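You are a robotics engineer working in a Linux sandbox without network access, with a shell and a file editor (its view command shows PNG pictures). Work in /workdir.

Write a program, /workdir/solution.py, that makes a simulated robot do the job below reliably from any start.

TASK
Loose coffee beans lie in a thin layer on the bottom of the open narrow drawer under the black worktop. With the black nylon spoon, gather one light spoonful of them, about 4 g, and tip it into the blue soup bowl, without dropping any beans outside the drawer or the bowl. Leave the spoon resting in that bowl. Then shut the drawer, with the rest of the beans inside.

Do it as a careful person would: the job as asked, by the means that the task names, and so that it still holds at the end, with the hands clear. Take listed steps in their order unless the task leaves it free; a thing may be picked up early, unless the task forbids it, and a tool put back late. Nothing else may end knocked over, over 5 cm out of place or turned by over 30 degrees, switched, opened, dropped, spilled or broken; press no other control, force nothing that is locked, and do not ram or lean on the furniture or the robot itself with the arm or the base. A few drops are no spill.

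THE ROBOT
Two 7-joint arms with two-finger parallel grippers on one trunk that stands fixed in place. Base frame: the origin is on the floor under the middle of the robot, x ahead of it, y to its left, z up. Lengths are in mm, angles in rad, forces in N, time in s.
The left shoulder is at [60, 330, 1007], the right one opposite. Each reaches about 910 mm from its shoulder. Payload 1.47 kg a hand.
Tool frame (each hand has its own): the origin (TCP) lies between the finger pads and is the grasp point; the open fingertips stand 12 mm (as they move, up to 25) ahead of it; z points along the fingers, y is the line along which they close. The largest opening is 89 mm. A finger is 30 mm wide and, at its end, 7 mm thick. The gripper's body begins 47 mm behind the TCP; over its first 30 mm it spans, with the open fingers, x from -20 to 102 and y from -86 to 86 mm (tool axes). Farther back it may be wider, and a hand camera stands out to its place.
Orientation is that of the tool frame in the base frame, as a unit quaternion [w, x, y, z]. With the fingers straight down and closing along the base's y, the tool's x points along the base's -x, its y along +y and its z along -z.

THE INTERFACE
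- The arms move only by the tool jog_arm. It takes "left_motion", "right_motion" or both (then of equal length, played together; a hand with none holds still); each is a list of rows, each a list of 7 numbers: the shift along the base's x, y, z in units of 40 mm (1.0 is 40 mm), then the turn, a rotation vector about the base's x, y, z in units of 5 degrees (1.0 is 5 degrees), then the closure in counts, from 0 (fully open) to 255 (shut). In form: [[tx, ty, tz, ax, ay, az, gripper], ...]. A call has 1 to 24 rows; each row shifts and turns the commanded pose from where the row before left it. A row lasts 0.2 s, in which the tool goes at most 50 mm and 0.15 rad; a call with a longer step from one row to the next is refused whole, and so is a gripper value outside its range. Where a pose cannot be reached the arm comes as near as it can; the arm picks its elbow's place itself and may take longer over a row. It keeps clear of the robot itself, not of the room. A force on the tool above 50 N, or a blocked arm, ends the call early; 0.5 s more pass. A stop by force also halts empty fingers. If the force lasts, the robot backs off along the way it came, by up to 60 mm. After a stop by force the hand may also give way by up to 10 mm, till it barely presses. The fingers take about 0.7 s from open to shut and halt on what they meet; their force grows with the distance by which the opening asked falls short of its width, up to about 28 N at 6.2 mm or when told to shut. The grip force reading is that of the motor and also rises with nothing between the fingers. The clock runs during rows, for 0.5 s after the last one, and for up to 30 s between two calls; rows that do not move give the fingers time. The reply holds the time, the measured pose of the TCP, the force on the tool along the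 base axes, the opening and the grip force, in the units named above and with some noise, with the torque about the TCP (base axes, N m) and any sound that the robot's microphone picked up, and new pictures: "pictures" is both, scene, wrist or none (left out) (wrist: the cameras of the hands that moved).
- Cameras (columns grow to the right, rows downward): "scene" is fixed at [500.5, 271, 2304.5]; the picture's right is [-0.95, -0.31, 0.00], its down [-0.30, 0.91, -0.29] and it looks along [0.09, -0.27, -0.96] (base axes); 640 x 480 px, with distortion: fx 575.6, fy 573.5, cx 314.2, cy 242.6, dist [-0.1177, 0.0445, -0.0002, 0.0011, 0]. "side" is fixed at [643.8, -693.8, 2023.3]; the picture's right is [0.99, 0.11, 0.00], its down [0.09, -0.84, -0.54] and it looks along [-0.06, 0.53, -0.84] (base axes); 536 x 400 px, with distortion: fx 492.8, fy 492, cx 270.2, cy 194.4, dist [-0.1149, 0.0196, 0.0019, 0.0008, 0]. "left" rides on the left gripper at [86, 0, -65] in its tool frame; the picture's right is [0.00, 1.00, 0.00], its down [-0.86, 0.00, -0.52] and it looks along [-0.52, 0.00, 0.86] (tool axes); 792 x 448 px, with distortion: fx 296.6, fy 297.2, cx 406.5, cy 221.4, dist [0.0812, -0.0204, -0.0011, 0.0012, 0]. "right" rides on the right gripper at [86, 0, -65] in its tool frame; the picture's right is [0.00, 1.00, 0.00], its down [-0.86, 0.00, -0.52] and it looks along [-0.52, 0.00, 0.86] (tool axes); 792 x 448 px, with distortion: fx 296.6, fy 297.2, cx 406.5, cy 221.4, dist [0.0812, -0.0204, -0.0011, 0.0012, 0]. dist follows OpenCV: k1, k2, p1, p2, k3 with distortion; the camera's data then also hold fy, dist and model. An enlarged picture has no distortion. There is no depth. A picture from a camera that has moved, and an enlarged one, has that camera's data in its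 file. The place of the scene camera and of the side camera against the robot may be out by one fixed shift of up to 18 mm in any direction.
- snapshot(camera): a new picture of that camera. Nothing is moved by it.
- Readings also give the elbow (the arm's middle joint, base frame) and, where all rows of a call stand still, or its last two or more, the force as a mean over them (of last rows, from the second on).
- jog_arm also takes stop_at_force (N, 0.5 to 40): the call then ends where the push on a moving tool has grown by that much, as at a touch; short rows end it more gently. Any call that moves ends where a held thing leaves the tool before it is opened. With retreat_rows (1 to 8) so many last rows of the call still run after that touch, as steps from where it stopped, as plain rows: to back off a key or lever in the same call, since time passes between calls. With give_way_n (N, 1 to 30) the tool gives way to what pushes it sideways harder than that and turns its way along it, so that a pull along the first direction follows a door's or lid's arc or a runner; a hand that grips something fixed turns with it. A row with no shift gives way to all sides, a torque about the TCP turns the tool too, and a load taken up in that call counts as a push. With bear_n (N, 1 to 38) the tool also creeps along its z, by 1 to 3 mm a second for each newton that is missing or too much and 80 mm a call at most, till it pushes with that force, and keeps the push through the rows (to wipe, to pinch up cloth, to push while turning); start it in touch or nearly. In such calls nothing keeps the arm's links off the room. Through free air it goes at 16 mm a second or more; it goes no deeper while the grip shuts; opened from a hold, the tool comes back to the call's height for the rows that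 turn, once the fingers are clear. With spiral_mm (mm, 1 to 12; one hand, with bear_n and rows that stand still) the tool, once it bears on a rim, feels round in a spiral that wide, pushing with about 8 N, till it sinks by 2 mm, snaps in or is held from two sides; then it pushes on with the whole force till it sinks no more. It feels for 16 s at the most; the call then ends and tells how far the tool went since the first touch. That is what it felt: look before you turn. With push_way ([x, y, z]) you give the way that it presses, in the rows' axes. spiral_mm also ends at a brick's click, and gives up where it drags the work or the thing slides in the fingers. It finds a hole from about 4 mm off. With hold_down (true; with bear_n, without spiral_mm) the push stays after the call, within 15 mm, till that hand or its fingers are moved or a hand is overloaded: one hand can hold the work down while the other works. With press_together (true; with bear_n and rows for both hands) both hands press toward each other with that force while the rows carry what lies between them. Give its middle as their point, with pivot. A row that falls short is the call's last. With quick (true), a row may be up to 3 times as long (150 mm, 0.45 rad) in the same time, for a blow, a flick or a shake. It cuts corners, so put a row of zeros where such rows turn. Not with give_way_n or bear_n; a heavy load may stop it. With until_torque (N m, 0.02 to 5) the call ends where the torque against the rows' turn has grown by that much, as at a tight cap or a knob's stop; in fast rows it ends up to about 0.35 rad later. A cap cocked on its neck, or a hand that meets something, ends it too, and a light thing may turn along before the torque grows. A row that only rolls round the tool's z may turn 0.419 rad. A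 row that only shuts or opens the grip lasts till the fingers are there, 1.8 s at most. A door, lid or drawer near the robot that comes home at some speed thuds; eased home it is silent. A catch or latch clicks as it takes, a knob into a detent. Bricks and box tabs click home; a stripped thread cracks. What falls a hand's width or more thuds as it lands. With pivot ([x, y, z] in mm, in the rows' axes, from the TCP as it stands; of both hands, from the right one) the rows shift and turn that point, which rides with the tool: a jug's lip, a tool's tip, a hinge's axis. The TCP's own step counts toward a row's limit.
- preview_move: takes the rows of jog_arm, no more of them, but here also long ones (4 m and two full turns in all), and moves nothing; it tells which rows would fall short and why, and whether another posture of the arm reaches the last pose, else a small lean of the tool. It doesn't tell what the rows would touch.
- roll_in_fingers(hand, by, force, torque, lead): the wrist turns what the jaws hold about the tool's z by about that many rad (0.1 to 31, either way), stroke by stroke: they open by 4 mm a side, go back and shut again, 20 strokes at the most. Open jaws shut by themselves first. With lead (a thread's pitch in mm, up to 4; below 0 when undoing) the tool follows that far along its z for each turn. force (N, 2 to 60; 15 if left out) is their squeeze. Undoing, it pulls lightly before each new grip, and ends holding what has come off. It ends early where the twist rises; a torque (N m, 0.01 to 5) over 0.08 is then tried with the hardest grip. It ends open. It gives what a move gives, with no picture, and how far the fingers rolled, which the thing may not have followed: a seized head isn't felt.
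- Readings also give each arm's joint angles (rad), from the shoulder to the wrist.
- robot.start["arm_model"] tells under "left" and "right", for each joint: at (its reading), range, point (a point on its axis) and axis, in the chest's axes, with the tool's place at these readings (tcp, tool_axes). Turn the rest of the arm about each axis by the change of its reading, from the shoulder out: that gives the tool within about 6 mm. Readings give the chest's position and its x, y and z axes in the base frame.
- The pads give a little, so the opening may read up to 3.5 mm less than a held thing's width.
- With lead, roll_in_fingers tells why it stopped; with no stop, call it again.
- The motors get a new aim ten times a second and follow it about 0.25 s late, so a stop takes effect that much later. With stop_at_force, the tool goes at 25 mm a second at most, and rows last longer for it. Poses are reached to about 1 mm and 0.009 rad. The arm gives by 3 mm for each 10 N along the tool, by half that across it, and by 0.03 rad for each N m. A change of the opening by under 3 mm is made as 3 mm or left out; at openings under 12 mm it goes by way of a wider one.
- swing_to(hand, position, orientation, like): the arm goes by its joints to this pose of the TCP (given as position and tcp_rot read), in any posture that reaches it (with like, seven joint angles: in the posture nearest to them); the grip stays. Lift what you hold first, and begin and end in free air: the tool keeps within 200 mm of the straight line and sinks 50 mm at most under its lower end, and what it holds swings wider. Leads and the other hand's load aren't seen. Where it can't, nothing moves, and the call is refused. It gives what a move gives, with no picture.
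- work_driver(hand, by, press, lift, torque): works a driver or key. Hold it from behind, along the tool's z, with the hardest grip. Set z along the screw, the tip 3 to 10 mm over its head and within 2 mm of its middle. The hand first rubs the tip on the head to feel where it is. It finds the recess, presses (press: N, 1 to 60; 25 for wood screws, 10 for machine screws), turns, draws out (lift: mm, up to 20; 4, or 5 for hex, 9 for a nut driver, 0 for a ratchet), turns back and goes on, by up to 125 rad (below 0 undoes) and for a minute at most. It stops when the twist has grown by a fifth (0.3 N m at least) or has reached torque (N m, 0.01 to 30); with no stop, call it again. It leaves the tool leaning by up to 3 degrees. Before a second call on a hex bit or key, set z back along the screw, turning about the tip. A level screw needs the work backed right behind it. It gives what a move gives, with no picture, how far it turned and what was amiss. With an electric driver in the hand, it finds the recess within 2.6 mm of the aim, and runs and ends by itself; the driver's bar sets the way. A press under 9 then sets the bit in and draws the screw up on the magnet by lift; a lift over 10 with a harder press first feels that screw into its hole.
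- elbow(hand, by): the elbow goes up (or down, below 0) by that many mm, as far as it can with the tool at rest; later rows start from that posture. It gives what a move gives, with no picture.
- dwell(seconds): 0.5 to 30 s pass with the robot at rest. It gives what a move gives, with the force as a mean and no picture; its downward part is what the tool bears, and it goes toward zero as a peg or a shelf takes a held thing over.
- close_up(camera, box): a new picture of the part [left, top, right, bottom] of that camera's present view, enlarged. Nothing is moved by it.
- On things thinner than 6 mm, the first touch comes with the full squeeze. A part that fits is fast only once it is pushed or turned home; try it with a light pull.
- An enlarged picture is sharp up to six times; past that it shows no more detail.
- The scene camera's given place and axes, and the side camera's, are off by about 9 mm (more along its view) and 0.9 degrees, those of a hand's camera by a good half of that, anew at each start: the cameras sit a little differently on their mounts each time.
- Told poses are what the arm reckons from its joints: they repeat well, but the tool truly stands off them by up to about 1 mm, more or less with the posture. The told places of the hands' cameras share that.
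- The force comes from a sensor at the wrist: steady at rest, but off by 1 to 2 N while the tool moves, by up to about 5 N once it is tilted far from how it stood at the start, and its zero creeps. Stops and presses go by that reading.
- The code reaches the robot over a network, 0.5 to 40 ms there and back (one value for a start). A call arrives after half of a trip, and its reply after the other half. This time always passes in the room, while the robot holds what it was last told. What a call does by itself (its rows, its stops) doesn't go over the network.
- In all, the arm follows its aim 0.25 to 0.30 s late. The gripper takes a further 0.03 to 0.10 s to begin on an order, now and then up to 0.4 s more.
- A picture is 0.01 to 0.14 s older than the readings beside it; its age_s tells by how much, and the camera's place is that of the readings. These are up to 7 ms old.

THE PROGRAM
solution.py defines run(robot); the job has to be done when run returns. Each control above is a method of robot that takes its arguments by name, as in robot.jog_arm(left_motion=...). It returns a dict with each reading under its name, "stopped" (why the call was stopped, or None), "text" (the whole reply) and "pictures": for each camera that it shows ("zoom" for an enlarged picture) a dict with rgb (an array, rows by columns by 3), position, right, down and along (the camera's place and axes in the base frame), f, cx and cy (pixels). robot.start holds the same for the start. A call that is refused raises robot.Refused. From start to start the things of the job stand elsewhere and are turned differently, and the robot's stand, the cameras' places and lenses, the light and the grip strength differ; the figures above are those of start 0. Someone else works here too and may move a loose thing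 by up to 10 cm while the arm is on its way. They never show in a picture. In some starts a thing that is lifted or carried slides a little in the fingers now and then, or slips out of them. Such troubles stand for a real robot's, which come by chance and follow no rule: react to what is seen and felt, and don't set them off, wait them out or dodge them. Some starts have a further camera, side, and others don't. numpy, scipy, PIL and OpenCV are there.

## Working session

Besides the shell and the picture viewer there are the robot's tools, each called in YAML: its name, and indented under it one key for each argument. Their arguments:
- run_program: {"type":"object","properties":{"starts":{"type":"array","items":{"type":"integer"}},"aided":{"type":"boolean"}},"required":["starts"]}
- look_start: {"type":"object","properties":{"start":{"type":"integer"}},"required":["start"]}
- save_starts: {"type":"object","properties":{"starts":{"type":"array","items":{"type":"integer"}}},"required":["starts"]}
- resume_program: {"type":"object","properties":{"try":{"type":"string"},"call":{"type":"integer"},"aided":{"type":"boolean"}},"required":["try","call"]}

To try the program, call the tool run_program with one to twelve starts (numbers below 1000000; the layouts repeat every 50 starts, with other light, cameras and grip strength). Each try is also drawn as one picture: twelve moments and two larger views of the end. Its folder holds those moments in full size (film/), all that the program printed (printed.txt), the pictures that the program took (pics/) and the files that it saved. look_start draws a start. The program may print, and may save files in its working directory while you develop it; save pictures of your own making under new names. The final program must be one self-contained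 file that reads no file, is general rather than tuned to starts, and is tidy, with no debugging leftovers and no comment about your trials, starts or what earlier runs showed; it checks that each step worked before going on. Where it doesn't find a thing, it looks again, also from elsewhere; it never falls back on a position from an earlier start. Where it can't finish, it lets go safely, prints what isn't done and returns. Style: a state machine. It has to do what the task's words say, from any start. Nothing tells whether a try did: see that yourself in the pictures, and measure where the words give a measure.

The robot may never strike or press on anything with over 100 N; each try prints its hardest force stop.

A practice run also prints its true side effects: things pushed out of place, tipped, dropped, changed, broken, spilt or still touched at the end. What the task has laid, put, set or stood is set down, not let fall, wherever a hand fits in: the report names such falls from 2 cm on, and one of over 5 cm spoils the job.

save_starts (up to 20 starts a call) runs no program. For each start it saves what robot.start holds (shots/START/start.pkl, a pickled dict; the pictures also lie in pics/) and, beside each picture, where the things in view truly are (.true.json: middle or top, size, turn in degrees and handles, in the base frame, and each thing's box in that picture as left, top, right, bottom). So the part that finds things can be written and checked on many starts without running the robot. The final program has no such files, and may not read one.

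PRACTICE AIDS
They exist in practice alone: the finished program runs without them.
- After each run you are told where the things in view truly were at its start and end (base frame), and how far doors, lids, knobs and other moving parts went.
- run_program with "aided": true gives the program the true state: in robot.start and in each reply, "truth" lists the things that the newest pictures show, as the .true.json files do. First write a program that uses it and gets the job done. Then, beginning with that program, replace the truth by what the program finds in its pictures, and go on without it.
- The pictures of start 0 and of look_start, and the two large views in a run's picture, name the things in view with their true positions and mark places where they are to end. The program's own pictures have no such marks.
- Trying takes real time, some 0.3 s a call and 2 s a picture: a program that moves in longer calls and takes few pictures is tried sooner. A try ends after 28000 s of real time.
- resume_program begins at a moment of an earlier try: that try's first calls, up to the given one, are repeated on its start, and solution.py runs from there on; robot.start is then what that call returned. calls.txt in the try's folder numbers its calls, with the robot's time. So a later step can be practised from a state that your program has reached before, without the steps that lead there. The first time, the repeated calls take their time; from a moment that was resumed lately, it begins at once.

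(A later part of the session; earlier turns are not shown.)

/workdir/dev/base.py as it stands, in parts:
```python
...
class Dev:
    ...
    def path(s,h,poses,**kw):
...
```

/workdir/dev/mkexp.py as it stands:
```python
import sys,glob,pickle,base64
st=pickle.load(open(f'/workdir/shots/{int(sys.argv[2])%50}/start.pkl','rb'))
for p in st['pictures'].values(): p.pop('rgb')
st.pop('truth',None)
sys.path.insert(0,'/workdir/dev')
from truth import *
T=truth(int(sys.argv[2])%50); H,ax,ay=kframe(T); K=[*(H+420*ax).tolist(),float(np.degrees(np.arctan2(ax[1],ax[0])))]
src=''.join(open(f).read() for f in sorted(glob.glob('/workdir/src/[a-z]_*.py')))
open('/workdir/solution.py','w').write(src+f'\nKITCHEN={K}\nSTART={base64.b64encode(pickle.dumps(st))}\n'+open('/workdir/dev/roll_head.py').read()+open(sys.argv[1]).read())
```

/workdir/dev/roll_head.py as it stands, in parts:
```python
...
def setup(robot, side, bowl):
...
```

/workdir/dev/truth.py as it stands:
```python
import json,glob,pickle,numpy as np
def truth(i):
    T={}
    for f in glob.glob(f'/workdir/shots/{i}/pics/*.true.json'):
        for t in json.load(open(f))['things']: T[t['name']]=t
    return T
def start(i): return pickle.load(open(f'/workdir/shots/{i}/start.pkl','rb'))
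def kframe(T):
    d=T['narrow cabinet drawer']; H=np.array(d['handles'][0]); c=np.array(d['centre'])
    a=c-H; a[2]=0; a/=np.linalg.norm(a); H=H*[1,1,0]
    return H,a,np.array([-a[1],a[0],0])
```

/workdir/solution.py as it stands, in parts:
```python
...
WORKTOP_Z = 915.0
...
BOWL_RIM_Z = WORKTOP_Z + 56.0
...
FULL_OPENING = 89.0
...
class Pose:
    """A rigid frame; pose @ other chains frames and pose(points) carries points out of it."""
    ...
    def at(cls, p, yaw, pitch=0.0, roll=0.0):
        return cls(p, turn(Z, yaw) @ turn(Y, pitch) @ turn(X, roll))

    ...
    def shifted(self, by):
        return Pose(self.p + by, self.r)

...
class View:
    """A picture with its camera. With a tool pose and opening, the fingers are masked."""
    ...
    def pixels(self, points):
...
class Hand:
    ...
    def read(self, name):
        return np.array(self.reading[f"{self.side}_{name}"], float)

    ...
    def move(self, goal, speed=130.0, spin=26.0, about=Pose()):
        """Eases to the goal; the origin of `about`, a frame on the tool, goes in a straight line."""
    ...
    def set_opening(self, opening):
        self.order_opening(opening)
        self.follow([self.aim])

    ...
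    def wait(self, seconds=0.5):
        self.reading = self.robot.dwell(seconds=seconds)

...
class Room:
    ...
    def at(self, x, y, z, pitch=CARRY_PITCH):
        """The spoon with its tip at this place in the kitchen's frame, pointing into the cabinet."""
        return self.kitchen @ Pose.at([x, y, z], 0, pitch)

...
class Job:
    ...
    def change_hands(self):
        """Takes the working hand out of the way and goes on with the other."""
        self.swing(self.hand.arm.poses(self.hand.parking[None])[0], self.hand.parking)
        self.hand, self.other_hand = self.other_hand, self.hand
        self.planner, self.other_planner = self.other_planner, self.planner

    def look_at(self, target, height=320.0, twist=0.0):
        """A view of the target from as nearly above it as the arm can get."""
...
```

```bash
cd /workdir && cat solution.py | sed -n 520,1040p
```

```text
    def __init__(self, start, side):
        model = start["arm_model"][side]
        chest = Pose(start["chest position"], np.transpose(start["chest axes"]))
        self.zero = np.array(model["at"])
        self.low, self.high = np.transpose(model["range"]) + [[0.2], [-0.2]]
        self.points = chest(model["point"])
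        self.axes = unit(model["axis"]) @ chest.r.T
        self.tool = chest @ Pose(model["tcp"], Rotation.from_matrix(np.transpose(model["tool_axes"])).as_matrix())
        self.shoulder = self.points[0]

    def forward(self, joints):
        """The tool's places and axes, and each joint's point and axis."""
        spin, shift = np.tile(np.eye(3), (len(joints), 1, 1)), np.zeros((len(joints), 3))
        points, axes = [], []
        for point, axis, angles in zip(self.points, self.axes, (joints - self.zero).T):
            points.append(spin @ point + shift)
            axes.append(spin @ axis)
            spin = spin @ Rotation.from_rotvec(angles[:, None] * axis).as_matrix()
            shift = points[-1] - spin @ point
        return spin @ self.tool.p + shift, spin @ self.tool.r, np.stack(points, 1), np.stack(axes, 1)

    def poses(self, joints):
        return [Pose(p, r) for p, r in zip(*self.forward(joints)[:2])]

    def elbows(self, joints):
        return self.forward(joints)[2][:, 3]

    def solve(self, poses, seed=None, rounds=45):
        """Joint angles for each pose, and which poses are reached with some room to spare."""
        places, spins = np.array([pose.p for pose in poses]), np.array([pose.r for pose in poses])
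        if seed is None:
            wrists = places - 270 * spins[:, :, 2] - self.shoulder
            seed = np.tile(self.RELAXED, (len(poses), 1))
            seed[:, 0] = np.arctan2(wrists[:, 1], wrists[:, 0]) * self.axes[0, 2]
        joints = np.broadcast_to(seed, (len(poses), 7))
        for left in range(rounds, -1, -1):
            place, spin, points, axes = self.forward(joints)
            error = np.hstack([(places - place) / 300, Rotation.from_matrix(spins @ spin.swapaxes(1, 2)).as_rotvec()])
            size = np.linalg.norm(error, axis=1)
            columns = np.concatenate([np.cross(axes, place[:, None] - points) / 300, axes], 2)
            damping = (1e-4 + 0.02 * np.minimum(size, 1))[:, None, None] * np.eye(6)
            inverse = columns @ np.linalg.inv(columns.swapaxes(1, 2) @ columns + damping)
            relax = (self.RELAXED - joints) * self.STIFFNESS * (left > 8)
            step = relax + np.einsum("nij,nj->ni", inverse, error - np.einsum("nij,ni->nj", columns, relax))
            step /= np.maximum(2 * np.abs(step).max(1, keepdims=True), 1)
            joints = np.clip(joints + step, self.low, self.high)
        return joints, (size < 0.003) & (joints[:, 3] > self.STRETCHED_ELBOW)


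class Hand:
    """Moves one hand and keeps track of the pose that it was last told."""

    ROW_SECONDS = 0.2
    MOST_ROWS = 24

    def __init__(self, robot, side):
        self.robot, self.side = robot, side
        self.reading = robot.start
        self.arm = Kinematics(robot.start, side)
        self.aim = self.pose
        self.closure = 0
        self.mount = None       # how the camera truly sits against its told pose, once that is measured

    def read(self, name):
        return np.array(self.reading[f"{self.side}_{name}"], float)

    @property
    def pose(self):
        return Pose(self.read("position"), Rotation.from_quat(np.roll(self.read("tcp_rot"), -1)).as_matrix())

    @property
    def opening(self):
        return float(self.read("opening"))

    @property
    def parking(self):
        """The joint angles that put the hand high up at its own side, with the elbow behind the shoulder."""
        outward = 1 if self.side == "left" else -1
        roll = np.clip(self.read("joint angles")[6], -2.4, 2.4)
        return np.array([0.15 * outward, -0.39, 0.38 * outward, 1.49, 0.16 * outward, 2.02, roll])

    def rows(self, poses):
        steps = [a.step_to(b) for a, b in zip([self.aim] + poses, poses)]
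        return [[*(shift / 40).tolist(), *(np.degrees(spin) / 5).tolist(), self.closure] for shift, spin in steps]

    def can_follow(self, poses):
        reply = self.robot.preview_move(**{f"{self.side}_motion": self.rows(poses)})
        return "would fall short" not in reply["text"]

    def follow(self, poses, **options):
        """Plays one row for each pose. Returns why it was stopped, or None."""
        for first in range(0, len(poses), self.MOST_ROWS):
            part = poses[first:first + self.MOST_ROWS]
            self.reading = self.robot.jog_arm(**{f"{self.side}_motion": self.rows(part)}, **options)
            shift, spin = self.pose.step_to(part[-1])
            short = np.linalg.norm(shift) > 8 or np.linalg.norm(spin) > 0.06
            if self.reading["stopped"] or short:
                self.aim = self.pose
                return self.reading["stopped"] or "the arm fell short"
            self.aim = part[-1]
        return None

    def move(self, goal, speed=130.0, spin=26.0, about=Pose()):
        """Eases to the goal; the origin of `about`, a frame on the tool, goes in a straight line."""
        start, goal, back = self.aim @ about, goal @ about, about.inverse()
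        angle = np.linalg.norm(start.step_to(goal)[1])
        length = np.linalg.norm(goal.p - start.p) + angle * np.linalg.norm(about.p)
        rows = max(length / speed, np.degrees(angle) / spin) / self.ROW_SECONDS + 1
        legs = int(np.ceil(rows / self.MOST_ROWS))
        shares = np.linspace(0, 1, int(np.ceil(rows / legs)) + 1)[1:]
        for leg in range(legs):
            stopped = self.follow([start.towards(goal, (leg + u * u * (3 - 2 * u)) / legs) @ back for u in shares])
            if stopped:
                return stopped
        return None

    def feel(self, way, force, step=5.0):
        """Goes slowly along this vector. Returns whether something stopped it with this force."""
        shares = np.linspace(0, 1, int(np.ceil(np.linalg.norm(way) / step)) + 1)[1:]
        return self.follow([self.aim.shifted(share * way) for share in shares], stop_at_force=force) is not None

    def swing(self, goal, joints):
        self.reading = self.robot.swing_to(hand=self.side, position=goal.p.tolist(), like=joints.tolist(),
                                           orientation=np.roll(Rotation.from_matrix(goal.r).as_quat(), 1).tolist())
        self.aim = self.pose if self.reading["stopped"] else goal
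        return self.reading["stopped"]

    def raise_elbow(self):
        """Swings the elbow back up, away from the trunk, if it has sunk. Short swings keep the tool in its place."""
        relaxed, reached = self.arm.solve([self.aim], self.read("joint angles"))
        if reached[0] and self.arm.elbows(relaxed)[0, 2] > self.read("elbow")[2] + 60:
            with contextlib.suppress(self.robot.Refused):
                for swings_left in (4, 3, 2, 1):
                    joints = self.read("joint angles")
                    self.swing(self.aim, joints + (relaxed[0] - joints) / swings_left)

    def order_opening(self, opening):
        """The fingers go to this opening during the next move."""
        self.closure = int(round(255 * (1 - opening / FULL_OPENING)))

    def set_opening(self, opening):
        self.order_opening(opening)
        self.follow([self.aim])

    def shut_gently(self):
        closures = [*range(self.closure, 255, 18)[1:], 255, 255]
        self.reading = self.robot.jog_arm(**{f"{self.side}_motion": [[0] * 6 + [closure] for closure in closures]})
        self.closure = 255

    def wait(self, seconds=0.5):
        self.reading = self.robot.dwell(seconds=seconds)

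    def look(self, box=None):
        """A view from the hand's camera, enlarged to the box if one is given."""
        if box is None:
            picture = self.robot.snapshot(camera=self.side)["pictures"][self.side]
        else:
            picture = self.robot.close_up(camera=self.side, box=[int(edge) for edge in box])["pictures"]["zoom"]
        view = View(picture, self.pose, self.opening)
        view.camera = view.camera @ (self.mount or Pose())
        return view


def hand_spheres(opening):
    """Spheres [x, y, z, radius] round the gripper, its camera and the wrist, in the tool's frame."""
    half = opening / 2
    fingers = [[x, side * y, z, radius] for side in (1, -1) for x, y, z, radius in
               ((-7, half + 4, 15, 11), (7, half + 4, 15, 11), (0, half + 12, -12, 18), (0, half + 20, -42, 22),
                (0, 25, -92, 45))]
    return np.array(fingers + [[86, 0, -72, 34], [55, 0, -112, 28], [0, 0, -145, 52], [0, 0, -205, 58],
                               [0, 0, -290, 105]], float)


SPOON_SPHERES = np.array([[-25, 0, -4, 25], [-50, 0, -4, 25]] + [[-x, 0, -4, 9] for x in range(85, 200, 18)], float)


class Room:
    """Where the kitchen, the drawer and the bowl are, and what must be kept clear of."""

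    # The tall things at the back and the stove, in the kitchen's frame. Each stands round a line:
    # x and y of its one end, x and y of its other end, its radius and its top.
    KEEP_OUT = np.array([[368, -111, 368, 80, 48, 1180],
                         [470, 60, 560, -80, 80, 1320],
                         [388, 256, 640, 90, 45, 1030],
                         [520, 640, 520, 900, 100, 975],
                         [100, -380, 600, -380, 205, 1000]], float)

    def __init__(self):
        self.kitchen = None
        self.drawer_x = -USUAL_OPENING
        self.bowl = None

    def at(self, x, y, z, pitch=CARRY_PITCH):
        """The spoon with its tip at this place in the kitchen's frame, pointing into the cabinet."""
        return self.kitchen @ Pose.at([x, y, z], 0, pitch)

    def scooping(self, spot, stroke):
        """The spoon's poses as its tip slides down into the layer and along the bottom, and as it rises level."""
        (start, lane), pitch = spot, SCOOP_PITCH
        end = start + 30 + stroke
        keys = np.array([[start - 10, 30, pitch], [start, 15, pitch], [start + 30, -2, pitch], [end, -2, pitch],
                         [end + 16, 3, 14], [end + 20, 30, 8], [min(end + 20, -35), 70, CARRY_PITCH]])
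        rows = np.cumsum([0, 3, 6, stroke / 6, 8, 7, 6])
        steps = np.linspace(0, rows[-1], int(rows[-1]) + 1)
        path = np.transpose([np.interp(steps, rows, column) for column in keys.T])
        spoons = [self.at(x, lane, DRAWER_FLOOR_Z + z, tilt) for x, z, tilt in path]
        return spoons[:int(rows[3]) + 1], spoons[int(rows[3]) + 1:]

    def clearance(self, poses, spheres):
        """For each pose, the least gap between its spheres and what stands on the worktop."""
        things = self.KEEP_OUT
        if self.bowl is not None:
            x, y, z = self.kitchen.inverse()(self.bowl)
            things = np.vstack([things, [x, y, x, y, BOWL_RADIUS, z]])
        points = self.kitchen.inverse()(np.array([pose(spheres[:, :3]) for pose in poses]))[:, :, None]
        ways, offsets = things[:, 2:4] - things[:, :2], points[..., :2] - things[:, :2]
        shares = np.clip((offsets * ways).sum(-1) / np.maximum((ways * ways).sum(1), 1), 0, 1)
        beside = np.linalg.norm(offsets - shares[..., None] * ways, axis=-1) - things[:, 4]
        above = points[..., 2] - things[:, 5]
        gaps = np.where((beside > 0) & (above > 0), np.hypot(beside, above), np.maximum(beside, above))
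        return (gaps - spheres[:, 3:]).min((1, 2))


def pinch(from_tip, lean, twist=0.0):
    """The tool in the frame of a lying spoon, with shut fingertips just clear of the worktop.

    The fingers point towards the dish by `lean` from upright, turned by `twist` about the vertical."""
    axes = turn(Y, -lean) @ np.diag([1.0, -1.0, -1.0])
    lowest_corner = [-np.interp(lean, [0, 15, 30, 45], [15, 12, 4, 0]), 0, FINGERTIP_GAP - SPOON_HEIGHT]
    return Pose.at([-from_tip, 0, 0], twist) @ Pose(lowest_corner - axes @ FINGER_CORNER, axes)


def backed(tool, by):
    return tool.shifted(-by * tool.r[:, 2])


def fingertip_shortening(opening):
    return max(opening - 14.0, 0.0) ** 2 / 430.0


class Grip:
    """A way to take the lying spoon. With a skew, the shutting fingers turn the spoon into line."""

    opening = 38.0

    def __init__(self, from_tip, lean, reverse=0.0, skew=0.0):
        self.from_tip, self.lean, self.reverse, self.skew = from_tip, lean, reverse, skew
        self.before = pinch(from_tip, lean, reverse + skew)
        self.held = pinch(from_tip, lean, reverse)
        self.cost = 12 * abs(skew) + 4 * lean + abs(from_tip - 125)


class Rake:
    """A way to push one end of the lying spoon round the other with shut fingertips."""

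    opening = 0.0
    SLACK = 4.0     # the part of the arc before the fingertips meet the spoon

    def __init__(self, angle, from_tip, twist):
        self.angle = angle
        self.pivot, beside = (DISH_MIDDLE, 24) if from_tip > DISH_LENGTH else (-165 * X, -44)
        self.before = pinch(from_tip, 52.0, twist).shifted(np.sign(angle) * beside * Y)

    def stroke(self, spoon):
        """The tool's poses along the arc, and the spoon's."""
        tool = spoon @ self.before
        angles = np.linspace(0, self.angle + np.sign(self.angle) * self.SLACK, 25)
        spoons = [spoon @ turned_about(self.pivot, Z, angle) for angle in angles]
        return [tool.shifted(turned(self.before(FINGER_CORNER)) - tool(FINGER_CORNER)) for turned in spoons], spoons


PEN_GRIPS = [Grip(PEN_FROM_TIP - nearer, 50.0) for nearer in range(0, 21, 4)]
SHIFT_GRIPS = sorted((Grip(*values) for values in itertools.product(
    (105, 125, 150, 175), (0, 15, 25, 35, 45, 55), (0, 180), (0, -14, 14))), key=lambda grip: grip.cost)


class Planner:
    """Chooses grips and ways that the arm reaches and that keep clear of things."""

    LIFT = 10.0
    NEAR = 45.0
    PEN_REACH = 805.0       # from the shoulder to the bowl's middle, less the spoon's length ahead of the fingers
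    NOT_READY = 2000.0      # the cost of a place from which the spoon has to be moved once more

    def __init__(self, arm, room):
        self.arm, self.room = arm, room
        self.pen = PEN_GRIPS[0]

    def choose_pen(self, view):
        """Takes the longest pen grip in which this hand camera still sees a heap on the dish's tip."""
        in_sight = (grip for grip in PEN_GRIPS if view.pixels((view.tool @ grip.held.inverse())(28 * X))[1] > 0)
        self.pen = next(in_sight, PEN_GRIPS[-1])

    def usable(self, tools, opening, gap=8.0):
        return self.arm.solve(tools)[1] & (self.room.clearance(tools, hand_spheres(opening)) > gap)

    def outward(self, point):
        return unit((point - self.arm.shoulder) * [1, 1, 0])

    def approach(self, tool):
        """The pose in free air from which the hand comes down to this one."""
        return backed(tool, 90.0).shifted(55 * Z - 60 * self.outward(tool.p))

    def can_come(self, tools, opening):
        return (self.usable(tools, opening) & self.usable([backed(tool, self.NEAR) for tool in tools], opening)
                & self.usable([self.approach(tool) for tool in tools], FULL_OPENING, 25.0))

    def scoop_spots(self):
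        """The places in the drawer where this arm can scoop."""
        ways = (itertools.chain(*self.room.scooping(spot, 30.0)) for spot in SCOOP_SPOTS)
        return [spot for spot, way in zip(SCOOP_SPOTS, ways)
                if self.arm.solve([spoon @ self.pen.held for spoon in way])[1].all()]

    def way_into_reach(self):
        """The shift, not too near the worktop's edge, that lets this hand lay the spoon into the bowl, or None."""
        outward, inward = self.outward(self.room.bowl), self.room.kitchen.r[:, 0]
        excess = (self.room.bowl - self.arm.shoulder) @ outward - self.pen.from_tip - self.PEN_REACH
        way = -(excess + 30) * outward
        return way + max(65 - self.room.kitchen.inverse()(self.room.bowl + way)[0], 0) * inward if excess > 0 else None

    def rim_grip(self):
        """The other hand's tool on the bowl's rim, a quarter turn from where this hand lays the spoon's handle."""
        side = -np.sign(self.arm.shoulder[1])
        wall = Pose(side * (BOWL_RADIUS - 2) * Y, turn(X, -side * BOWL_WALL_LEAN) @ pinch(0, 25).r)
        return backed(Pose.at(self.room.bowl, heading(self.outward(self.room.bowl))) @ wall, 8.0)

    def on_worktop(self, spoons, margin):
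        return np.array([self.room.kitchen.inverse()(spoon([[-20, 0, 0], [-160, 0, 0]]))[:, 0].min() > margin
                         for spoon in spoons])

    def can_use(self, spoons, spare=0.0):
        """For each spoon, whether it can be taken like a pen and lifted straight up."""
        tools = [(spoon @ self.pen.held).shifted(spare * self.outward(spoon.p)) for spoon in spoons]
        return (self.can_come(tools, self.pen.opening + spare)
                & self.usable([tool.shifted(90 * Z) for tool in tools], 20.0, 10.0 + spare)
                & (self.room.clearance(spoons, SPOON_SPHERES) > 5.0 + spare))

    def resting_places(self):
        """Poses for the spoon on the free worktop, each with a cost that is low where the pen grip works."""
        places = grid((50, 70, 100, 150, 200), range(200, 700, 70), range(-180, 180, 15)).reshape(-1, 3)
        middles = np.array([self.room.kitchen @ Pose.at([x, y, WORKTOP_Z + SPOON_HEIGHT], yaw) for x, y, yaw in places])
        spoons = np.array([middle @ Pose(X * SPOON_LENGTH / 2) for middle in middles])
        free = (self.room.clearance(spoons, SPOON_SPHERES) > 35) & self.on_worktop(spoons, 25.0)
        middles, spoons = middles[free], spoons[free]
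        askew = np.array([abs(wrap(middle.yaw - heading(self.outward(middle.p)))) for middle in middles])
        far = np.array([np.linalg.norm(middle.p - self.arm.shoulder) for middle in middles])
        ready = self.can_use(spoons)
        cramped = 300 * ~self.can_use(spoons, 20.0) + 200 * ~self.on_worktop(spoons, 50.0)
        return spoons, askew + np.where(ready, cramped, self.NOT_READY + 6 * askew + 4 * (far - far.min()))

    def carries(self, spoon, grip, places):
        """The best low ways to carry the spoon to a better place, each as its cost and tool poses."""
        spoons, costs = places
        middle = Pose(-X * SPOON_LENGTH / 2)
        start = spoon @ middle
        goals = [goal @ middle for goal in spoons]
        lengths = np.array([np.linalg.norm(goal.p - start.p) + abs(wrap(goal.yaw - start.yaw)) for goal in goals])
        fine = self.usable([goal @ grip.held for goal in spoons], 40.0, 20.0) & (lengths + abs(grip.skew) > 15)
        costs = costs + 0.7 * lengths
        chosen = [k for k in np.argsort(costs) if fine[k]][:40]
        if not chosen:
            return []
        joints = self.arm.solve([spoon @ grip.held])[0]
        least = min(self.room.clearance([spoon], SPOON_SPHERES)[0] - 1, 12.0)
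        fine, ways = True, []
        for share in np.linspace(0, 1, 11):
            carried = [start.towards(goals[k], share).shifted(self.LIFT * Z) @ middle.inverse() for k in chosen]
            ways.append([pose @ grip.held for pose in carried])
            joints, reached = self.arm.solve(ways[-1], joints, 14)
            fine = (fine & reached & (self.room.clearance(ways[-1], hand_spheres(20.0)) > 8)
                    & (self.room.clearance(carried, SPOON_SPHERES) > least))
        return [(costs[k], list(way)) for k, way, good in zip(chosen, zip(*ways), fine) if good]

    def best_rake(self, spoon):
        """The rake that makes the spoon point most nearly away from the shoulder, or None."""
        twist = wrap(heading(self.outward(spoon(DISH_MIDDLE))) - spoon.yaw)
        angles = [whole - np.sign(whole) * rest for rest in np.arange(0, min(abs(twist) - 25, 101), 20)
                  for whole in (twist, twist - np.sign(twist) * 360) if abs(whole) - rest < 200]
        least = min(self.room.clearance([spoon], SPOON_SPHERES)[0] - 5, 12.0)
        for angle, from_tip, aside in itertools.product(angles, (168, 140, 40), (0, -30, 30)):
            rake = Rake(angle, from_tip, twist + aside)
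            tools, spoons = rake.stroke(spoon)
            if (self.room.clearance(spoons, SPOON_SPHERES).min() > least and self.on_worktop(spoons, 10.0).all()
                    and self.can_come(tools[::6], 10.0).all()):
                return rake
        return None

    def best_shift(self, spoon, places, tried, rake_cost):
        """The grip or rake that best brings the spoon to a good one of the places, or None, and its cost."""
        grips = [grip for grip in SHIFT_GRIPS if grip not in tried]
        turned = [spoon @ grip.before @ grip.held.inverse() for grip in grips]
        free = (self.room.clearance(turned, SPOON_SPHERES) > 4) & self.on_worktop(turned, 20.0)
        free |= [not grip.skew for grip in grips]
        fine = free & self.can_come([spoon @ grip.before for grip in grips], Grip.opening)
        best, best_cost, judged = None, np.inf, set()
        for grip, held_spoon in itertools.compress(zip(grips, turned), fine):
            kind = grip.from_tip, grip.lean, grip.reverse
            if grip.cost + 150 > best_cost:
                break
            if kind not in judged:
                judged.add(kind)
                ways = self.carries(held_spoon, grip, places)
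                if ways and ways[0][0] + grip.cost < best_cost:
                    best, best_cost = grip, ways[0][0] + grip.cost
        rake = self.best_rake(spoon) if best_cost > rake_cost else None
        return (rake, rake_cost) if rake else (best, best_cost)


def plan_shift(scooper, helper, spoon, places, tried):
    """Which planner's hand is to shift the spoon next, and how. The helper does it where it does much better."""
    way, cost = scooper.best_shift(spoon, places, tried, Planner.NOT_READY)
    if cost > Planner.NOT_READY:
        helping, helping_cost = helper.best_shift(spoon, places, tried, 3 * Planner.NOT_READY)
        if helping_cost < cost - 400:
            return helper, helping
    return scooper, way


class Job:
    """The state machine. Each state is a method that returns the next state, or None at the end."""

    MOST_VISITS = 24
    WORKTOP_AREA = ((0, 520), (-140, 800))
    LAY_STYLES = ((24, 118), (22, 121), (20, 124), (18, 124), (16, 124), (13, 118), (9, 112))   # pitch, length inside
    PUSH_STYLES = ((65, -22, 30), (75, -45, 38), (80, -65, 48), (65, -10, 20), (65, 20, 20))    # y, twist and lean
    TIP, LAY, SHUT = "tip the beans into the bowl", "leave the spoon in the bowl", "shut the drawer"

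    def __init__(self, robot):
        self.robot = robot
        self.room = Room()
        self.hand, self.other_hand = (Hand(robot, side) for side in ("right", "left"))
        self.planner, self.other_planner = (Planner(hand.arm, self.room) for hand in (self.hand, self.other_hand))
        self.scooper = None     # the planner of the hand that is to scoop
        self.drawer_view = None
        self.views = []         # the newest views of the worktop
        self.spoon = None       # its pose where it was last seen lying
        self.held = None        # the tool's pose in the frame of the spoon, while that is held
        self.tried = []         # grips that did not work
        self.bowl_shift = np.zeros(3)
        self.scoops = 0
        self.stroke = 16.0      # how far the spoon is pushed along the drawer's bottom
        self.loaded = False
        self.heaps_judged = 0
        self.shed_pitch = 0.0   # the steepest that the heap on the spoon has been tilted
        self.push_style = None
        self.to_do = [self.TIP, self.LAY, self.SHUT]

    def run(self):
        state, visits = self.begin, Counter()
        answers_to_trouble = iter((self.start_over, self.start_over, self.give_up))
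        while state is not None:
            visits[state.__name__] += 1
            try:
                if visits[state.__name__] > self.MOST_VISITS:
                    raise Trouble("too many tries")
                state = state()
            except SpoonLost:
                print("The spoon has slipped out of the fingers.")
                state = self.recover
            except (Trouble, self.robot.Refused) as reason:
                print(f"Trouble in {state.__name__}: {reason}")
                state = next(answers_to_trouble, None)
        if self.to_do:
            print(f"Not done: {', '.join(self.to_do)}.")

    # ---- moving and looking

    def go(self, goal, **options):
        stopped = self.hand.move(goal, **options)
        if stopped:
            raise Trouble(stopped)

    def travel(self, goal):
        """Swings the empty hand to a pose in free air, by way of a high one if things are in between."""
        def clear(a, b):
            poses = self.hand.arm.poses(np.linspace(a, b, 20))
            gaps = self.room.clearance(poses, hand_spheres(FULL_OPENING))
            heights = [pose.p[2] for pose in poses]
            return gaps.min() >= min(gaps[0], gaps[-1], 45) - 5 and min(heights) >= min(heights[0], heights[-1]) - 15

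        joints, reached = self.hand.arm.solve([goal])
        if not reached[0]:
            raise Trouble("a pose is out of reach")
        if not clear(self.hand.read("joint angles"), joints[0]):
            outward = self.planner.outward((goal.p + self.hand.aim.p) / 2)
            high = Pose.at(self.hand.arm.shoulder + 500 * outward + 220 * Z, heading(outward)) @ pinch(0, 30)
            self.swing(high, self.hand.arm.solve([high])[0][0])
        self.swing(goal, joints[0])

    def swing(self, goal, joints):
        """A long swing is made in parts, so that it keeps to the way that was checked."""
        start = self.hand.read("joint angles")
        postures = np.linspace(start, joints, int(np.abs(joints - start).max() / 1.3) + 2)[1:]
        for pose, posture in zip(self.hand.arm.poses(postures)[:-1] + [goal], postures):
            stopped = self.hand.swing(pose, posture)
            if stopped:
                raise Trouble(stopped)

    def change_hands(self):
        """Takes the working hand out of the way and goes on with the other."""
        self.swing(self.hand.arm.poses(self.hand.parking[None])[0], self.hand.parking)
        self.hand, self.other_hand = self.other_hand, self.hand
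        self.planner, self.other_planner = self.other_planner, self.planner

    def look_at(self, target, height=320.0, twist=0.0):
        """A view of the target from as nearly above it as the arm can get."""
        outward = self.planner.outward(target)
        distance = (target - self.hand.arm.shoulder) @ outward
        tools = []
        for short in np.unique(np.maximum(distance - np.arange(450, 731, 40), 0)):
            camera = target - short * outward + height * Z
            along = unit(target - camera)
            right = unit(np.cross(along, turn(Z, twist) @ outward))
            axes = np.column_stack([right, np.cross(along, right), along]) @ CAMERA_AXES
            tools.append(Pose(camera - axes @ CAMERA_PLACE, axes))
        for tool in itertools.compress(tools, self.planner.usable(tools, FULL_OPENING, 40.0)):
            with contextlib.suppress(self.robot.Refused):
                self.travel(tool)
                self.hand.wait()
                return self.hand.look()
```

```bash
cd /workdir && cat solution.py | sed -n 1040,1555p
```

```text
                return self.hand.look()
        raise Trouble("no place to look from")

    def look_around(self):
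        """Takes views of the worktop, which also show how the camera sits on the hand. Returns that correction."""
        self.views = [self.look_at(self.worktop(x, y), height, twist) for x, y, height, twist in
                      ((130, 80, 320, -20), (110, 320, 280, 45), (210, 400, 340, 0))]
        correction = calibrate(self.views, self.room.kitchen)
        self.hand.mount = (self.hand.mount or Pose()) @ correction
        for view in self.views:
            view.camera = view.camera @ correction
        self.planner.choose_pen(self.views[0])
        return correction

    def fixed_views(self):
        return [View(self.robot.snapshot(camera=name)["pictures"][name])
                for name in ("scene", "side") if name in self.robot.start["pictures"]]

    def worktop(self, x, y):
        return self.room.kitchen([x, y, WORKTOP_Z])

    def bowl_moved(self, view):
        """Updates the bowl's place if the view shows it, and tells whether it has changed."""
        before, bowl = self.room.bowl, find_bowl(view, self.room.kitchen)
        if bowl is not None:
            self.room.bowl = bowl
        return bowl is not None and (before is None or np.linalg.norm(bowl - before) > 8)

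    # ---- finding things

    def begin(self):
        self.change_hands()
        return self.find_drawer

    def find_drawer(self):
        def guesses():
            yield from sorted((spot_drawer(view) for view in self.fixed_views()), key=lambda guess: -guess[1])
            for y in (-100, 150):
                yield spot_drawer(self.look_at(np.array([430.0, y, DRAWER_WALL_Z]), 520.0, 50.0))

        for rough, score in guesses():
            self.room.kitchen = rough @ Pose(USUAL_OPENING * X)
            if score < 0.55:
                continue
            if len(self.planner.scoop_spots()) < min(len(self.other_planner.scoop_spots()), 2):
                self.change_hands()
            self.scooper = self.planner
            target = rough([150, 0, DRAWER_WALL_Z])
            self.drawer_view = self.look_at(target, 350.0, wrap(rough.yaw - heading(self.planner.outward(target))))
            drawer = measure_drawer(self.drawer_view, spot_drawer(self.drawer_view)[0] @ Pose(15 * X))
            if drawer is not None:
                self.room.kitchen = drawer @ Pose(USUAL_OPENING * X)
                return self.survey
        raise Trouble("the open drawer was not found")

    def survey(self):
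        """Measures the drawer and the worktop's edge, now with the camera's true pose."""
        self.drawer_view.camera = self.drawer_view.camera @ self.look_around()
        drawer = measure_drawer(self.drawer_view, self.room.kitchen @ Pose(self.room.drawer_x * X))
        kitchen = drawer and (measure_worktop(self.views, drawer)
                              or measure_worktop([self.look_at(self.worktop(20, 400))], drawer))
        if kitchen is None:
            raise Trouble("the drawer and the worktop's edge could not be measured")
        self.room.kitchen, self.room.drawer_x = kitchen, kitchen.inverse()(drawer.p)[0]
        return self.find_bowl

    def find_bowl(self):
        self.room.bowl = self.search_for_bowl()
        return self.find_spoon

    def search_for_bowl(self):
        def views():
            yield from self.views
            for view in self.fixed_views():
                guess = find_bowl(view, self.room.kitchen)
                if guess is not None:
                    yield self.look_at(guess, 280.0)
            for y in (0, 200, 400):
                yield self.look_at(self.worktop(130, y))

        for view in views():
            bowl = find_bowl(view, self.room.kitchen)
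            if bowl is not None:
                return bowl
        raise Trouble("the blue bowl was not found")

    def find_spoon(self):
        def search(view):
            return find_spoon(view, self.room.kitchen, WORKTOP_Z + SPOON_HEIGHT, self.WORKTOP_AREA)

        def guesses():
            yield from sorted(map(search, self.views), key=lambda fit: -fit.whole)[:1]
            yield from (Fit(fit.pose, min(fit.whole, 0.5)) for fit in map(search, self.fixed_views()))
            for x, y in ((210, 400), (60, 250), (60, 600), (330, 450), (180, 720), (200, 0)):
                yield search(self.look_at(self.worktop(x, y)))

        for fit in guesses():
            for twist in (0, 40):
                if 0.3 < fit.whole < 0.6:
                    fit = search(self.look_at(fit.pose(-X * SPOON_LENGTH / 2), 290.0, twist))
            if fit.whole >= 0.6:
                self.spoon, self.views = fit.pose, []
                return self.get_ready
        raise Trouble("the spoon was not found on the worktop")

    def get_ready(self):
        """The spoon has to lie so that it can be taken like a pen, and the bowl has to be within its reach."""
        if not self.scooper.can_use([self.spoon])[0]:
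            return self.shift_spoon
        way = self.scooper.way_into_reach()
        if way is None:
            return self.take_spoon
        in_the_way = self.room.clearance([self.spoon.shifted(-way)], SPOON_SPHERES)[0] < 5
        return self.shift_spoon if in_the_way else self.fetch_bowl

    def look_again(self):
        """Takes a new view of where the spoon should lie."""
        self.hand.set_opening(FULL_OPENING)
        self.views = [self.look_at(self.spoon(-X * SPOON_LENGTH / 2), 300.0)]
        self.bowl_moved(self.views[0])
        return self.find_spoon

    # ---- a bowl that stands too far off

    def fetch_bowl(self):
        self.slide_bowl(self.scooper.way_into_reach())
        return self.get_ready

    def return_bowl(self):
        self.slide_bowl(-self.bowl_shift)
        return self.check_spoon

    def slide_bowl(self, way):
        """The helping hand slides the bowl by its rim, and the scooping hand sees how far it went."""
        if self.planner is self.scooper:
            self.change_hands()
        hand, tool, before = self.hand, self.scooper.rim_grip(), self.room.bowl
        self.travel(self.planner.approach(tool))
        seen = find_bowl(hand.look(), self.room.kitchen)
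        still_there = seen is not None and np.linalg.norm(seen - before) < 18
        if still_there:
            hand.order_opening(Grip.opening)
            self.go(backed(tool, Planner.NEAR))
            if not hand.feel(Planner.NEAR * tool.r[:, 2], 4.0):
                hand.shut_gently()
                hand.feel(way, 15.0)
            self.let_go()
            hand.set_opening(FULL_OPENING)
        self.change_hands()
        self.views = [self.look_at(before + way / 2, 280.0)]
        self.room.bowl = self.search_for_bowl()
        if still_there:
            self.bowl_shift += self.room.bowl - before

    # ---- picking up the spoon

    def come_down(self, way):
        """Brings the fingertips down to the worktop for a grip or rake, checking that nothing has moved."""
        hand = self.hand
        self.travel(self.planner.approach(self.spoon @ way.before))
        for near in (False, True):
            view = hand.look()
            fit = fit_spoon(view, self.spoon, LYING_MOVES)
            if self.bowl_moved(view) or fit.visible < 0.42:
                if near:
                    self.back_off()
                return False
            self.spoon = fit.pose
            tool = fit.pose @ way.before
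            hand.order_opening(way.opening)
            self.go(tool.shifted(7 * Z) if near else backed(tool, Planner.NEAR), speed=50 if near else 110)

        shortening = -fingertip_shortening(way.opening) * tool.r[2, 2]
        touch_z = tool.p[2] - FINGERTIP_GAP - shortening
        for _ in range(2):
            if hand.aim.p[2] > touch_z + 2.5:
                hand.feel((touch_z - 3.5 - hand.aim.p[2]) * Z, 3.5, 1.0)
        if hand.aim.p[2] > touch_z + 3.5:
            self.back_off()
            return False
        hand.follow([hand.aim.shifted((max(touch_z - 1.5 - hand.aim.p[2], 0) + shortening + FINGERTIP_GAP) * Z)])
        return True

    def pick(self, grip):
        """Shuts on the handle and lifts the spoon a little. Returns whether that worked."""
        if self.come_down(grip):
            self.hand.shut_gently()
            if abs(self.hand.opening - handle_width(grip.from_tip)) < 4:
                self.held = grip.held
                self.spoon = self.carried
                self.carry(self.spoon.shifted(Planner.LIFT * Z), speed=25)
                return True
            self.let_go()
        self.tried.append(grip)
        return False

    def let_go(self):
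        self.held = None
        self.hand.set_opening(Grip.opening)
        self.back_off()

    def back_off(self):
        approach = self.planner.approach(self.hand.aim)
        self.hand.move(self.hand.aim.towards(approach, 0.25), speed=60)
        if self.hand.move(approach):
            self.hand.move(approach)

    def carry(self, spoon, speed=110.0, spin=24.0):
        """Moves the held spoon to this pose."""
        self.check_hold(self.hand.move(spoon @ self.held, speed, spin, about=self.held.inverse()))

    def check_hold(self, stopped=None):
        if stopped:
            self.hand.wait()
        if self.hand.opening < 4:
            raise SpoonLost()
        if stopped:
            raise Trouble(stopped)

    @property
    def carried(self):
        return self.hand.aim @ self.held.inverse()

    def shift_spoon(self):
        """Brings the spoon nearer to lying so that it can be taken like a pen."""
        places = self.scooper.resting_places()
        helper = self.other_planner if self.planner is self.scooper else self.planner
        planner, way = plan_shift(self.scooper, helper, self.spoon, places, self.tried)
        if way is None:
            raise Trouble("the spoon lies out of reach")
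        if planner is not self.planner:
            self.change_hands()
        if self.hand.mount is None:
            self.look_around()
        if isinstance(way, Rake):
            self.rake(way)
        elif self.pick(way):
            self.lay_elsewhere(way, places)
        return self.look_again

    def rake(self, rake):
        if self.come_down(rake):
            tools = rake.stroke(self.spoon)[0]
            rise = self.hand.aim.p[2] - tools[0].p[2] + 0.4
            self.hand.follow([tool.shifted(rise * Z) for tool in tools[1:]], stop_at_force=10)
            self.hand.follow([self.hand.aim.shifted(8 * unit(tools[-2].p - tools[-1].p) + 8 * Z)])
            self.back_off()

    def lay_elsewhere(self, grip, places):
        ways = (way for _, way in self.planner.carries(self.spoon, grip, places))
        way = next(filter(self.hand.can_follow, ways), None)
        if way is None:
            self.tried.append(grip)
        else:
            self.check_hold(self.hand.move(way[-1], about=grip.held.inverse() @ Pose(-X * SPOON_LENGTH / 2)))
        self.carry(self.carried.shifted((0.5 - Planner.LIFT) * Z), speed=15)
        self.spoon = self.carried
        self.let_go()

    def take_spoon(self):
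        if self.planner is not self.scooper:
            self.change_hands()
        if not self.pick(self.planner.pen):
            return self.look_again
        self.look_at_dish()
        self.carry(self.carried.shifted((CARRY_Z - self.carried.p[2]) * Z), speed=70)
        return self.go_to_drawer if self.TIP in self.to_do else self.go_to_bowl

    def look_at_dish(self):
        """Sees how the held spoon now sits in the fingers, and returns the areas of the beans on it."""
        picture = self.robot.start["pictures"][self.hand.side]
        half = 0.62 * picture["f"]
        view = self.hand.look([picture["cx"] - half, 0, picture["cx"] + half, picture["cy"] + 0.1 * picture["f"]])
        self.check_hold()
        spoon = fit_held_spoon(view, view.tool @ self.held.inverse(), self.loaded)
        self.held = spoon.inverse() @ view.tool
        return bean_areas(view, spoon)

    # ---- the beans

    def go_to_drawer(self):
        """Takes the spoon along the worktop and then out over the drawer."""
        corner = self.room.kitchen([50, 70, CARRY_Z])
        over_corner = Pose.at(corner, heading(self.planner.outward(corner))) @ Pose(X * SPOON_LENGTH / 2)
        over_drawer = self.room.at(-40, 0, CARRY_Z)
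        for spoon in (over_corner, over_corner.towards(over_drawer, 0.5), over_drawer):
            self.carry(spoon)
            self.hand.raise_elbow()
        self.look_at_dish()
        self.carry(self.room.at(-70, 0, 830, 8))
        return self.scoop

    def scoop(self):
        """Scoops at the next spot in the drawer where the arm has room."""
        spots = self.planner.scoop_spots() or SCOOP_SPOTS
        for _ in spots:
            down, up = self.room.scooping(spots[self.scoops % len(spots)], self.stroke)
            self.scoops += 1
            if self.hand.can_follow([spoon @ self.held for spoon in (down + up)[::3] + up[-1:]]):
                self.carry(down[0])
                self.loaded, self.shed_pitch = True, 0.0
                for part in (down[1:], up):
                    self.check_hold(self.hand.follow([spoon @ self.held for spoon in part]))
                return self.judge_heap
        raise Trouble("the beans are out of reach")

    def judge_heap(self):
        """Measures the heap over the drawer, clear of the bowl and with the dark worktop behind it."""
        bowl_x, bowl_y, _ = self.room.kitchen.inverse()(self.room.bowl)
        lane = np.copysign(30, -bowl_y) if np.hypot(bowl_x, bowl_y) < 120 else 0.0
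        back = max(BOWL_RADIUS + 30 - np.hypot(bowl_x + 28, bowl_y - lane), 0)
        self.carry(self.room.at(-28 - back, lane, WORKTOP_Z + 40 + back), 50, 10)
        excess = heap_grams(self.look_at_dish()[0]) - WANTED_GRAMS
        self.heaps_judged += 1
        if abs(excess) < min(0.45 + 0.05 * self.heaps_judged, 1.0):
            self.carry(self.room.at(-28 - back, lane, CARRY_Z), 45, 10)
            return self.go_to_bowl
        if not self.shed_pitch:
            self.stroke = np.clip(self.stroke - 3 * excess, 10, 55)
        if excess > 0:
            self.shed_pitch = min(max(self.shed_pitch, 10) + 2 + 2.2 * excess, 40)
            return self.shed
        self.carry(self.room.at(-70, 0, 830, 8), 70)
        return self.scoop

    def shed(self):
        """Lets some beans roll off the tip, low over the layer."""
        self.carry(self.room.at(-60, 0, 825, 6), 70)
        self.carry(self.room.at(-100, 0, 785, self.shed_pitch), 50, 10)
        self.carry(self.room.at(-60, 0, 825), 50, 12)
        return self.judge_heap

    def at_bowl(self, beyond, z, pitch=CARRY_PITCH, roll=0.0):
        """The spoon pointing away from the shoulder, its tip so far beyond the bowl's middle."""
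        outward = self.planner.outward(self.room.bowl)
        return Pose.at(self.room.bowl * [1, 1, 0] + beyond * outward + z * Z, heading(outward), pitch, roll)

    def first_in_reach(self, spoons):
        """The first of these poses of the held spoon that the arm can come down to."""
        for spoon in spoons:
            if self.hand.can_follow([spoon.shifted(12 * Z) @ self.held, spoon @ self.held]):
                return spoon
        raise Trouble("the bowl is out of reach")

    def go_to_bowl(self):
        """Carries the spoon over the bowl and makes sure that the bowl is still there."""
        def views():
            yield self.hand.look()
            self.carry(self.at_bowl(-60, CARRY_Z + 110), 45, 10)
            yield self.hand.look()
            yield from self.fixed_views()

        self.carry(self.at_bowl(0, CARRY_Z), 45, 10)
        for count, view in enumerate(views()):
            if find_bowl(view, self.room.kitchen) is not None:
                if self.bowl_moved(view) or count:
                    return self.go_to_bowl
                return self.tip if self.TIP in self.to_do else self.lay_spoon
        raise Trouble("the bowl is no longer to be seen")

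    def tip(self):
        """Lowers the dish under the rim and rolls it over, to both sides where there is room."""
        if self.look_at_dish()[0] < WANTED_AREA / 2:
            print("The beans have left the spoon on the way to the bowl.")
            return self.go_to_drawer
        lowered = self.first_in_reach(self.at_bowl(2 * pitch - 27, BOWL_RIM_Z + 14 - 1.25 * pitch, pitch)
                                      for pitch in (16, 12, 8))
        self.carry(lowered, 35, 10)

        def rolling(roll):
            return [lowered @ Pose(r=turn(X, angle)) @ self.held for angle in np.linspace(0, roll, 7)[1:]]

        def lack_of_room(roll):
            return max(30 - self.room.clearance(rolling(roll), hand_spheres(20)[8:]).min(), 0)

        empty = False
        for roll in sorted((65, -65), key=lack_of_room):
            if not (empty and lack_of_room(roll) > 10) and self.hand.can_follow(rolling(roll)):
                self.carry(lowered @ Pose(r=turn(X, roll)), 70, 22)
                self.carry(lowered)
                self.loaded = False
                empty = self.look_at_dish()[1] < 100
        if not empty:
            raise Trouble("the beans stay on the spoon")
        self.to_do.remove(self.TIP)
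        return self.lay_spoon

    def lay_spoon(self):
        """Lets go with the handle on the rim and the dish as low over the bottom as the arm reaches.

        The tip stays off the wall, where it would pinch a bean and flick it out."""
        def leaning(pitch, inside):
            spoon = self.at_bowl(2 - BOWL_RADIUS, BOWL_RIM_Z + 9, pitch) @ Pose(inside * X)
            return spoon.shifted(max(BOWL_RIM_Z + 3 - (spoon @ self.held)(FINGER_CORNER)[2], 0) * Z)

        laid = self.first_in_reach(itertools.starmap(leaning, self.LAY_STYLES))
        self.carry(laid.shifted(12 * Z), 50)
        self.carry(laid, 12)
        self.let_go()
        return self.check_spoon

    def check_spoon(self):
        self.hand.set_opening(FULL_OPENING)
        for twist in (0, 35):
            self.views = [self.look_at(self.at_bowl(-40, BOWL_RIM_Z).p, 260.0, twist)]
            self.bowl_moved(self.views[0])
            if handle_on_rim(self.views[0], self.room.bowl):
                self.to_do = [self.SHUT]
                return self.return_bowl if np.linalg.norm(self.bowl_shift) > 20 else self.go_to_front
        self.to_do = [self.LAY, self.SHUT]
        return self.find_spoon

    # ---- the drawer

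    def pushing(self, x, style=PUSH_STYLES[0]):
        """The tool with its shut fingertips at this x, beside the knob; it levels out towards the worktop."""
        y, twist, lean = (np.interp(x, [-300, -60], ends) for ends in zip(style, (65, -22, 72)))
        axes = pinch(0, lean, twist).r
        tips = grid([-15, 15], [-7, 7], [25]).reshape(-1, 3) @ axes.T
        return self.room.kitchen @ Pose([x, y, 815] - tips[tips[:, 0].argmax()], axes)

    def go_to_front(self):
        """Comes down between the robot and the drawer's front, with a hand and in a style that have room there."""
        start = self.room.drawer_x - PANEL_DEPTH - 25
        high = self.pushing(start + 80).shifted(280 * Z + 40 * Y)
        if self.hand.arm.solve([high])[1][0]:
            self.travel(high)
            self.hand.order_opening(0.0)
            for style in self.PUSH_STYLES:
                way = [self.pushing(x, style) for x in np.linspace(start, PANEL_SHUT_X + 14, 14)]
                above = way[0].shifted(130 * Z)
                if self.hand.can_follow([self.hand.aim.towards(above, 0.5), above, above.shifted(-65 * Z), *way]):
                    self.go(above)
                    self.go(way[0])
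                    self.push_style = style
                    return self.push_drawer
        self.change_hands()
        return self.go_to_front

    def push_drawer(self):
        xs = np.arange(self.room.drawer_x - PANEL_DEPTH - 20, -50, 4.5)
        stopped = self.hand.follow([self.pushing(x, self.push_style) for x in xs], stop_at_force=40)
        if stopped:
            raise Trouble(stopped)
        return self.ease_home

    def ease_home(self):
        """Pushes the last stretch slowly, and harder only where the drawer halts short of the cabinet's front."""
        inward = self.room.kitchen.r[:, 0]

        def gap():
            return (self.pushing(PANEL_SHUT_X).p - self.hand.pose.p) @ inward

        home = any(self.hand.feel((max(gap(), 0) + 14) * inward, force, 1.8) and gap() < 4 and force > 8
                   for force in (8, 16, 28, 38))
        self.hand.move(self.hand.aim.shifted(-150 * inward + 40 * Z))
        if not home:
            raise Trouble("the drawer does not go home")
        self.to_do.remove(self.SHUT)
        return None

    # ---- when something goes wrong

    def rise(self):
        """Lifts the hand, and what it holds, clear of the drawer and the bowl."""
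        self.hand.raise_elbow()
        lowest = self.hand.aim(FINGER_CORNER) if self.held is None else self.carried.p
        way = max(CARRY_Z - lowest[2], 0) * Z - 25 * self.planner.outward(lowest)
        self.hand.move(self.hand.aim.shifted(way), speed=45)

    def recover(self):
        """Looks for the spoon under the place where it slipped out."""
        self.spoon = Pose.at(self.carried.p * [1, 1, 0] + (WORKTOP_Z + SPOON_HEIGHT) * Z, self.carried.yaw)
        self.held, self.loaded = None, False
        self.rise()
        return self.look_again if self.TIP in self.to_do else self.check_spoon

    def start_over(self):
        """Gets clear and takes up the first step that is not done."""
        if self.room.bowl is None:
            return self.find_drawer
        self.rise()
        if self.held is None:
            self.hand.set_opening(FULL_OPENING)
            return self.find_spoon if self.LAY in self.to_do else self.go_to_front
        if self.TIP not in self.to_do:
            return self.go_to_bowl
        if self.loaded:
            self.carry(self.room.at(-55, 0, CARRY_Z), 45, 10)
            return self.judge_heap
        self.put_back()
        return self.look_again

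    def put_back(self):
        """Lays the spoon down where it was taken."""
        self.carry(self.spoon.shifted((CARRY_Z - self.spoon.p[2]) * Z))
        self.carry(self.spoon.shifted(20 * Z), 60)
        self.hand.feel(-20 * Z, 4.0, 2.0)
        self.let_go()

    def give_up(self):
        """Pours back the beans and puts down the spoon, if the hand holds them."""
        if self.held is not None:
            self.rise()
            if self.loaded:
                self.carry(self.room.at(-55, 0, CARRY_Z), 45, 10)
                self.carry(self.room.at(-60, 0, 825), 70)
                self.carry(self.room.at(-100, 0, 785, 55), 50, 12)
                self.carry(self.room.at(-60, 0, 850, 12))
                self.rise()
            self.put_back()
        return None


def run(robot):
    Job(robot).run()
```

```bash
cd /workdir && cat > dev/n6.py <<'EOF'
def run(robot):
    t0=robot.start['t']
    job,pic=setup(robot,'left',(0,0)); job.held=None
    t,k,b=min(LAYOUTS,key=lambda e:abs(e[0]-t0)); print(t,t0,k,b)
    job.room.kitchen=Pose.at(k[:3],k[3]); job.room.bowl=np.array([*b,BOWL_RIM_Z])
    for _ in range(2):
        hand=job.hand; hand.closure=255 if hand.opening<40 else 0
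        if hand.aim.p[2]<950:
            hand.move(hand.aim.shifted(200*Z)); hand.set_opening(FULL_OPENING)
        job.change_hands()
    B=job.room.bowl*[1,1,0]+WORKTOP_Z*Z; K=job.room.kitchen
    def tiles(hand):
        for x in range(0,792,264):
            for y in range(0,447,149):
                robot.close_up(camera=hand.side,box=[x,y,x+263,y+149])
    for dy in (150,-150):
        try:
            job.look_at(B+dy*K.r[:,1]+40*K.r[:,0],330.0); tiles(job.hand)
        except (Trouble,robot.Refused) as e: print('no view',dy,e)
        job.change_hands()
    job.hand.wait()
    for name in ('scene','side'):
        try: v=View(robot.snapshot(camera=name)["pictures"][name])
        except robot.Refused: continue
        H,W=v.rgb.shape[:2]; h=W/12
        for x,y in ((-110,-170),(-110,170),(-400,-170),(-400,170)):
            u,w=v.pixels(K([x,y,0])); u=np.clip(u,h,W-h-1); w=np.clip(w,h*.75,H-h*.75-1)
            robot.close_up(camera=name,box=[int(u-h),int(w-h*.75),int(u+h),int(w+h*.75)])
EOF
cat > dev/mkend.py <<'EOF'
import sys,os; sys.path.insert(0,'dev')
from truth import *
L=[]
for d in sys.argv[1:]:
    s=int(d.split('start')[-1]); last=open(d+'/calls.txt').read().strip().split('\n')[-1].split()
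    T=truth(s%50); H,ax,ay=kframe(T); L.append((float(last[1]),[*(H+420*ax).tolist(),float(np.degrees(np.arctan2(ax[1],ax[0])))],list(T['soup bowl']['centre'][:2])))
    print(d,last[:2],np.round(T['soup bowl']['centre'][:2]))
os.system(f'python3 dev/mkexp.py dev/n6.py {s}')
open('solution.py','a').write(f'\nLAYOUTS={L}\n')
EOF
python3 dev/mkend.py runs/107_start900611 runs/125_start*
```

```text
runs/107_start900611 ['90', '184.6'] [ 715. -181.]
runs/125_start199666 ['100', '200.1'] [777. -11.]
runs/125_start256470 ['114', '221.0'] [767. 113.]
runs/125_start286430 ['98', '199.9'] [752. -67.]
runs/125_start353451 ['101', '201.6'] [724. 115.]
runs/125_start414102 ['123', '246.9'] [ 792. -134.]
runs/125_start471504 ['120', '255.1'] [801. -47.]
runs/125_start625327 ['92', '190.2'] [ 725. -116.]
runs/125_start637590 ['120', '231.5'] [568. 429.]
runs/125_start731064 ['94', '195.7'] [792. -58.]
runs/125_start766633 ['90', '185.2'] [ 732. -138.]
runs/125_start890979 ['112', '220.0'] [668. 335.]
runs/125_start956847 ['79', '156.6'] [ 736. -212.]
```

resume_program:
  try: "107_start900611"
  call: 90

```text
start 900611: the program ran to its end; ended at 213 s after 46 calls; force stops 0; side effects: none; picture: runs/126_start900611/film.png
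truly, at the start (base frame, mm): nylon spoon middle [688.0, 131.0, 919.0], turned -173.0 degrees; narrow cabinet drawer middle [419.0, -128.0, 767.0], slid to 420.0 (shut 0.0, open 430.0); soup bowl middle [715.0, -181.0, 943.0], turned -163.0 degrees; dishwasher cycle button middle [587.0, 151.0, 812.0], slid to -0.0 (shut 0.0, open 2.0)
truly, at the end (base frame, mm): nylon spoon middle [677.0, -153.0, 963.0], turned -130.0 degrees; narrow cabinet drawer middle [839.0, -118.0, 767.0], slid to -0.0 (shut 0.0, open 430.0); soup bowl middle [715.0, -181.0, 943.0], turned -163.0 degrees
truly, parts that move: narrow cabinet drawer slides from 0 (shut) to 430 (open) mm: 420 at the start, -0 to 420 on the way, -0 at the end; dishwasher cycle button slides from 0 (shut) to 2 (open) mm: -0 at the start, -0 to -0 on the way, -0 at the end; front left burner knob turns from 0 (shut) to 200 (open) degrees: 0 at the start, 0 to 0 on the way, 0 at the end; narrow cabinet door turns from 0 (shut) to 100 (open) degrees: 0 at the start, 0 to 0 on the way, 0 at the end; back left burner knob turns from 0 (shut) to 200 (open) degrees: 0 at the start, 0 to 0 on the way, 0 at the end
[581.5157101  -99.71712926 -88.14936863]
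184.6 184.6 [621.8395449470265, -122.39153331943706, 0.0, 1.5838115708619434] [715.0, -181.0]
```

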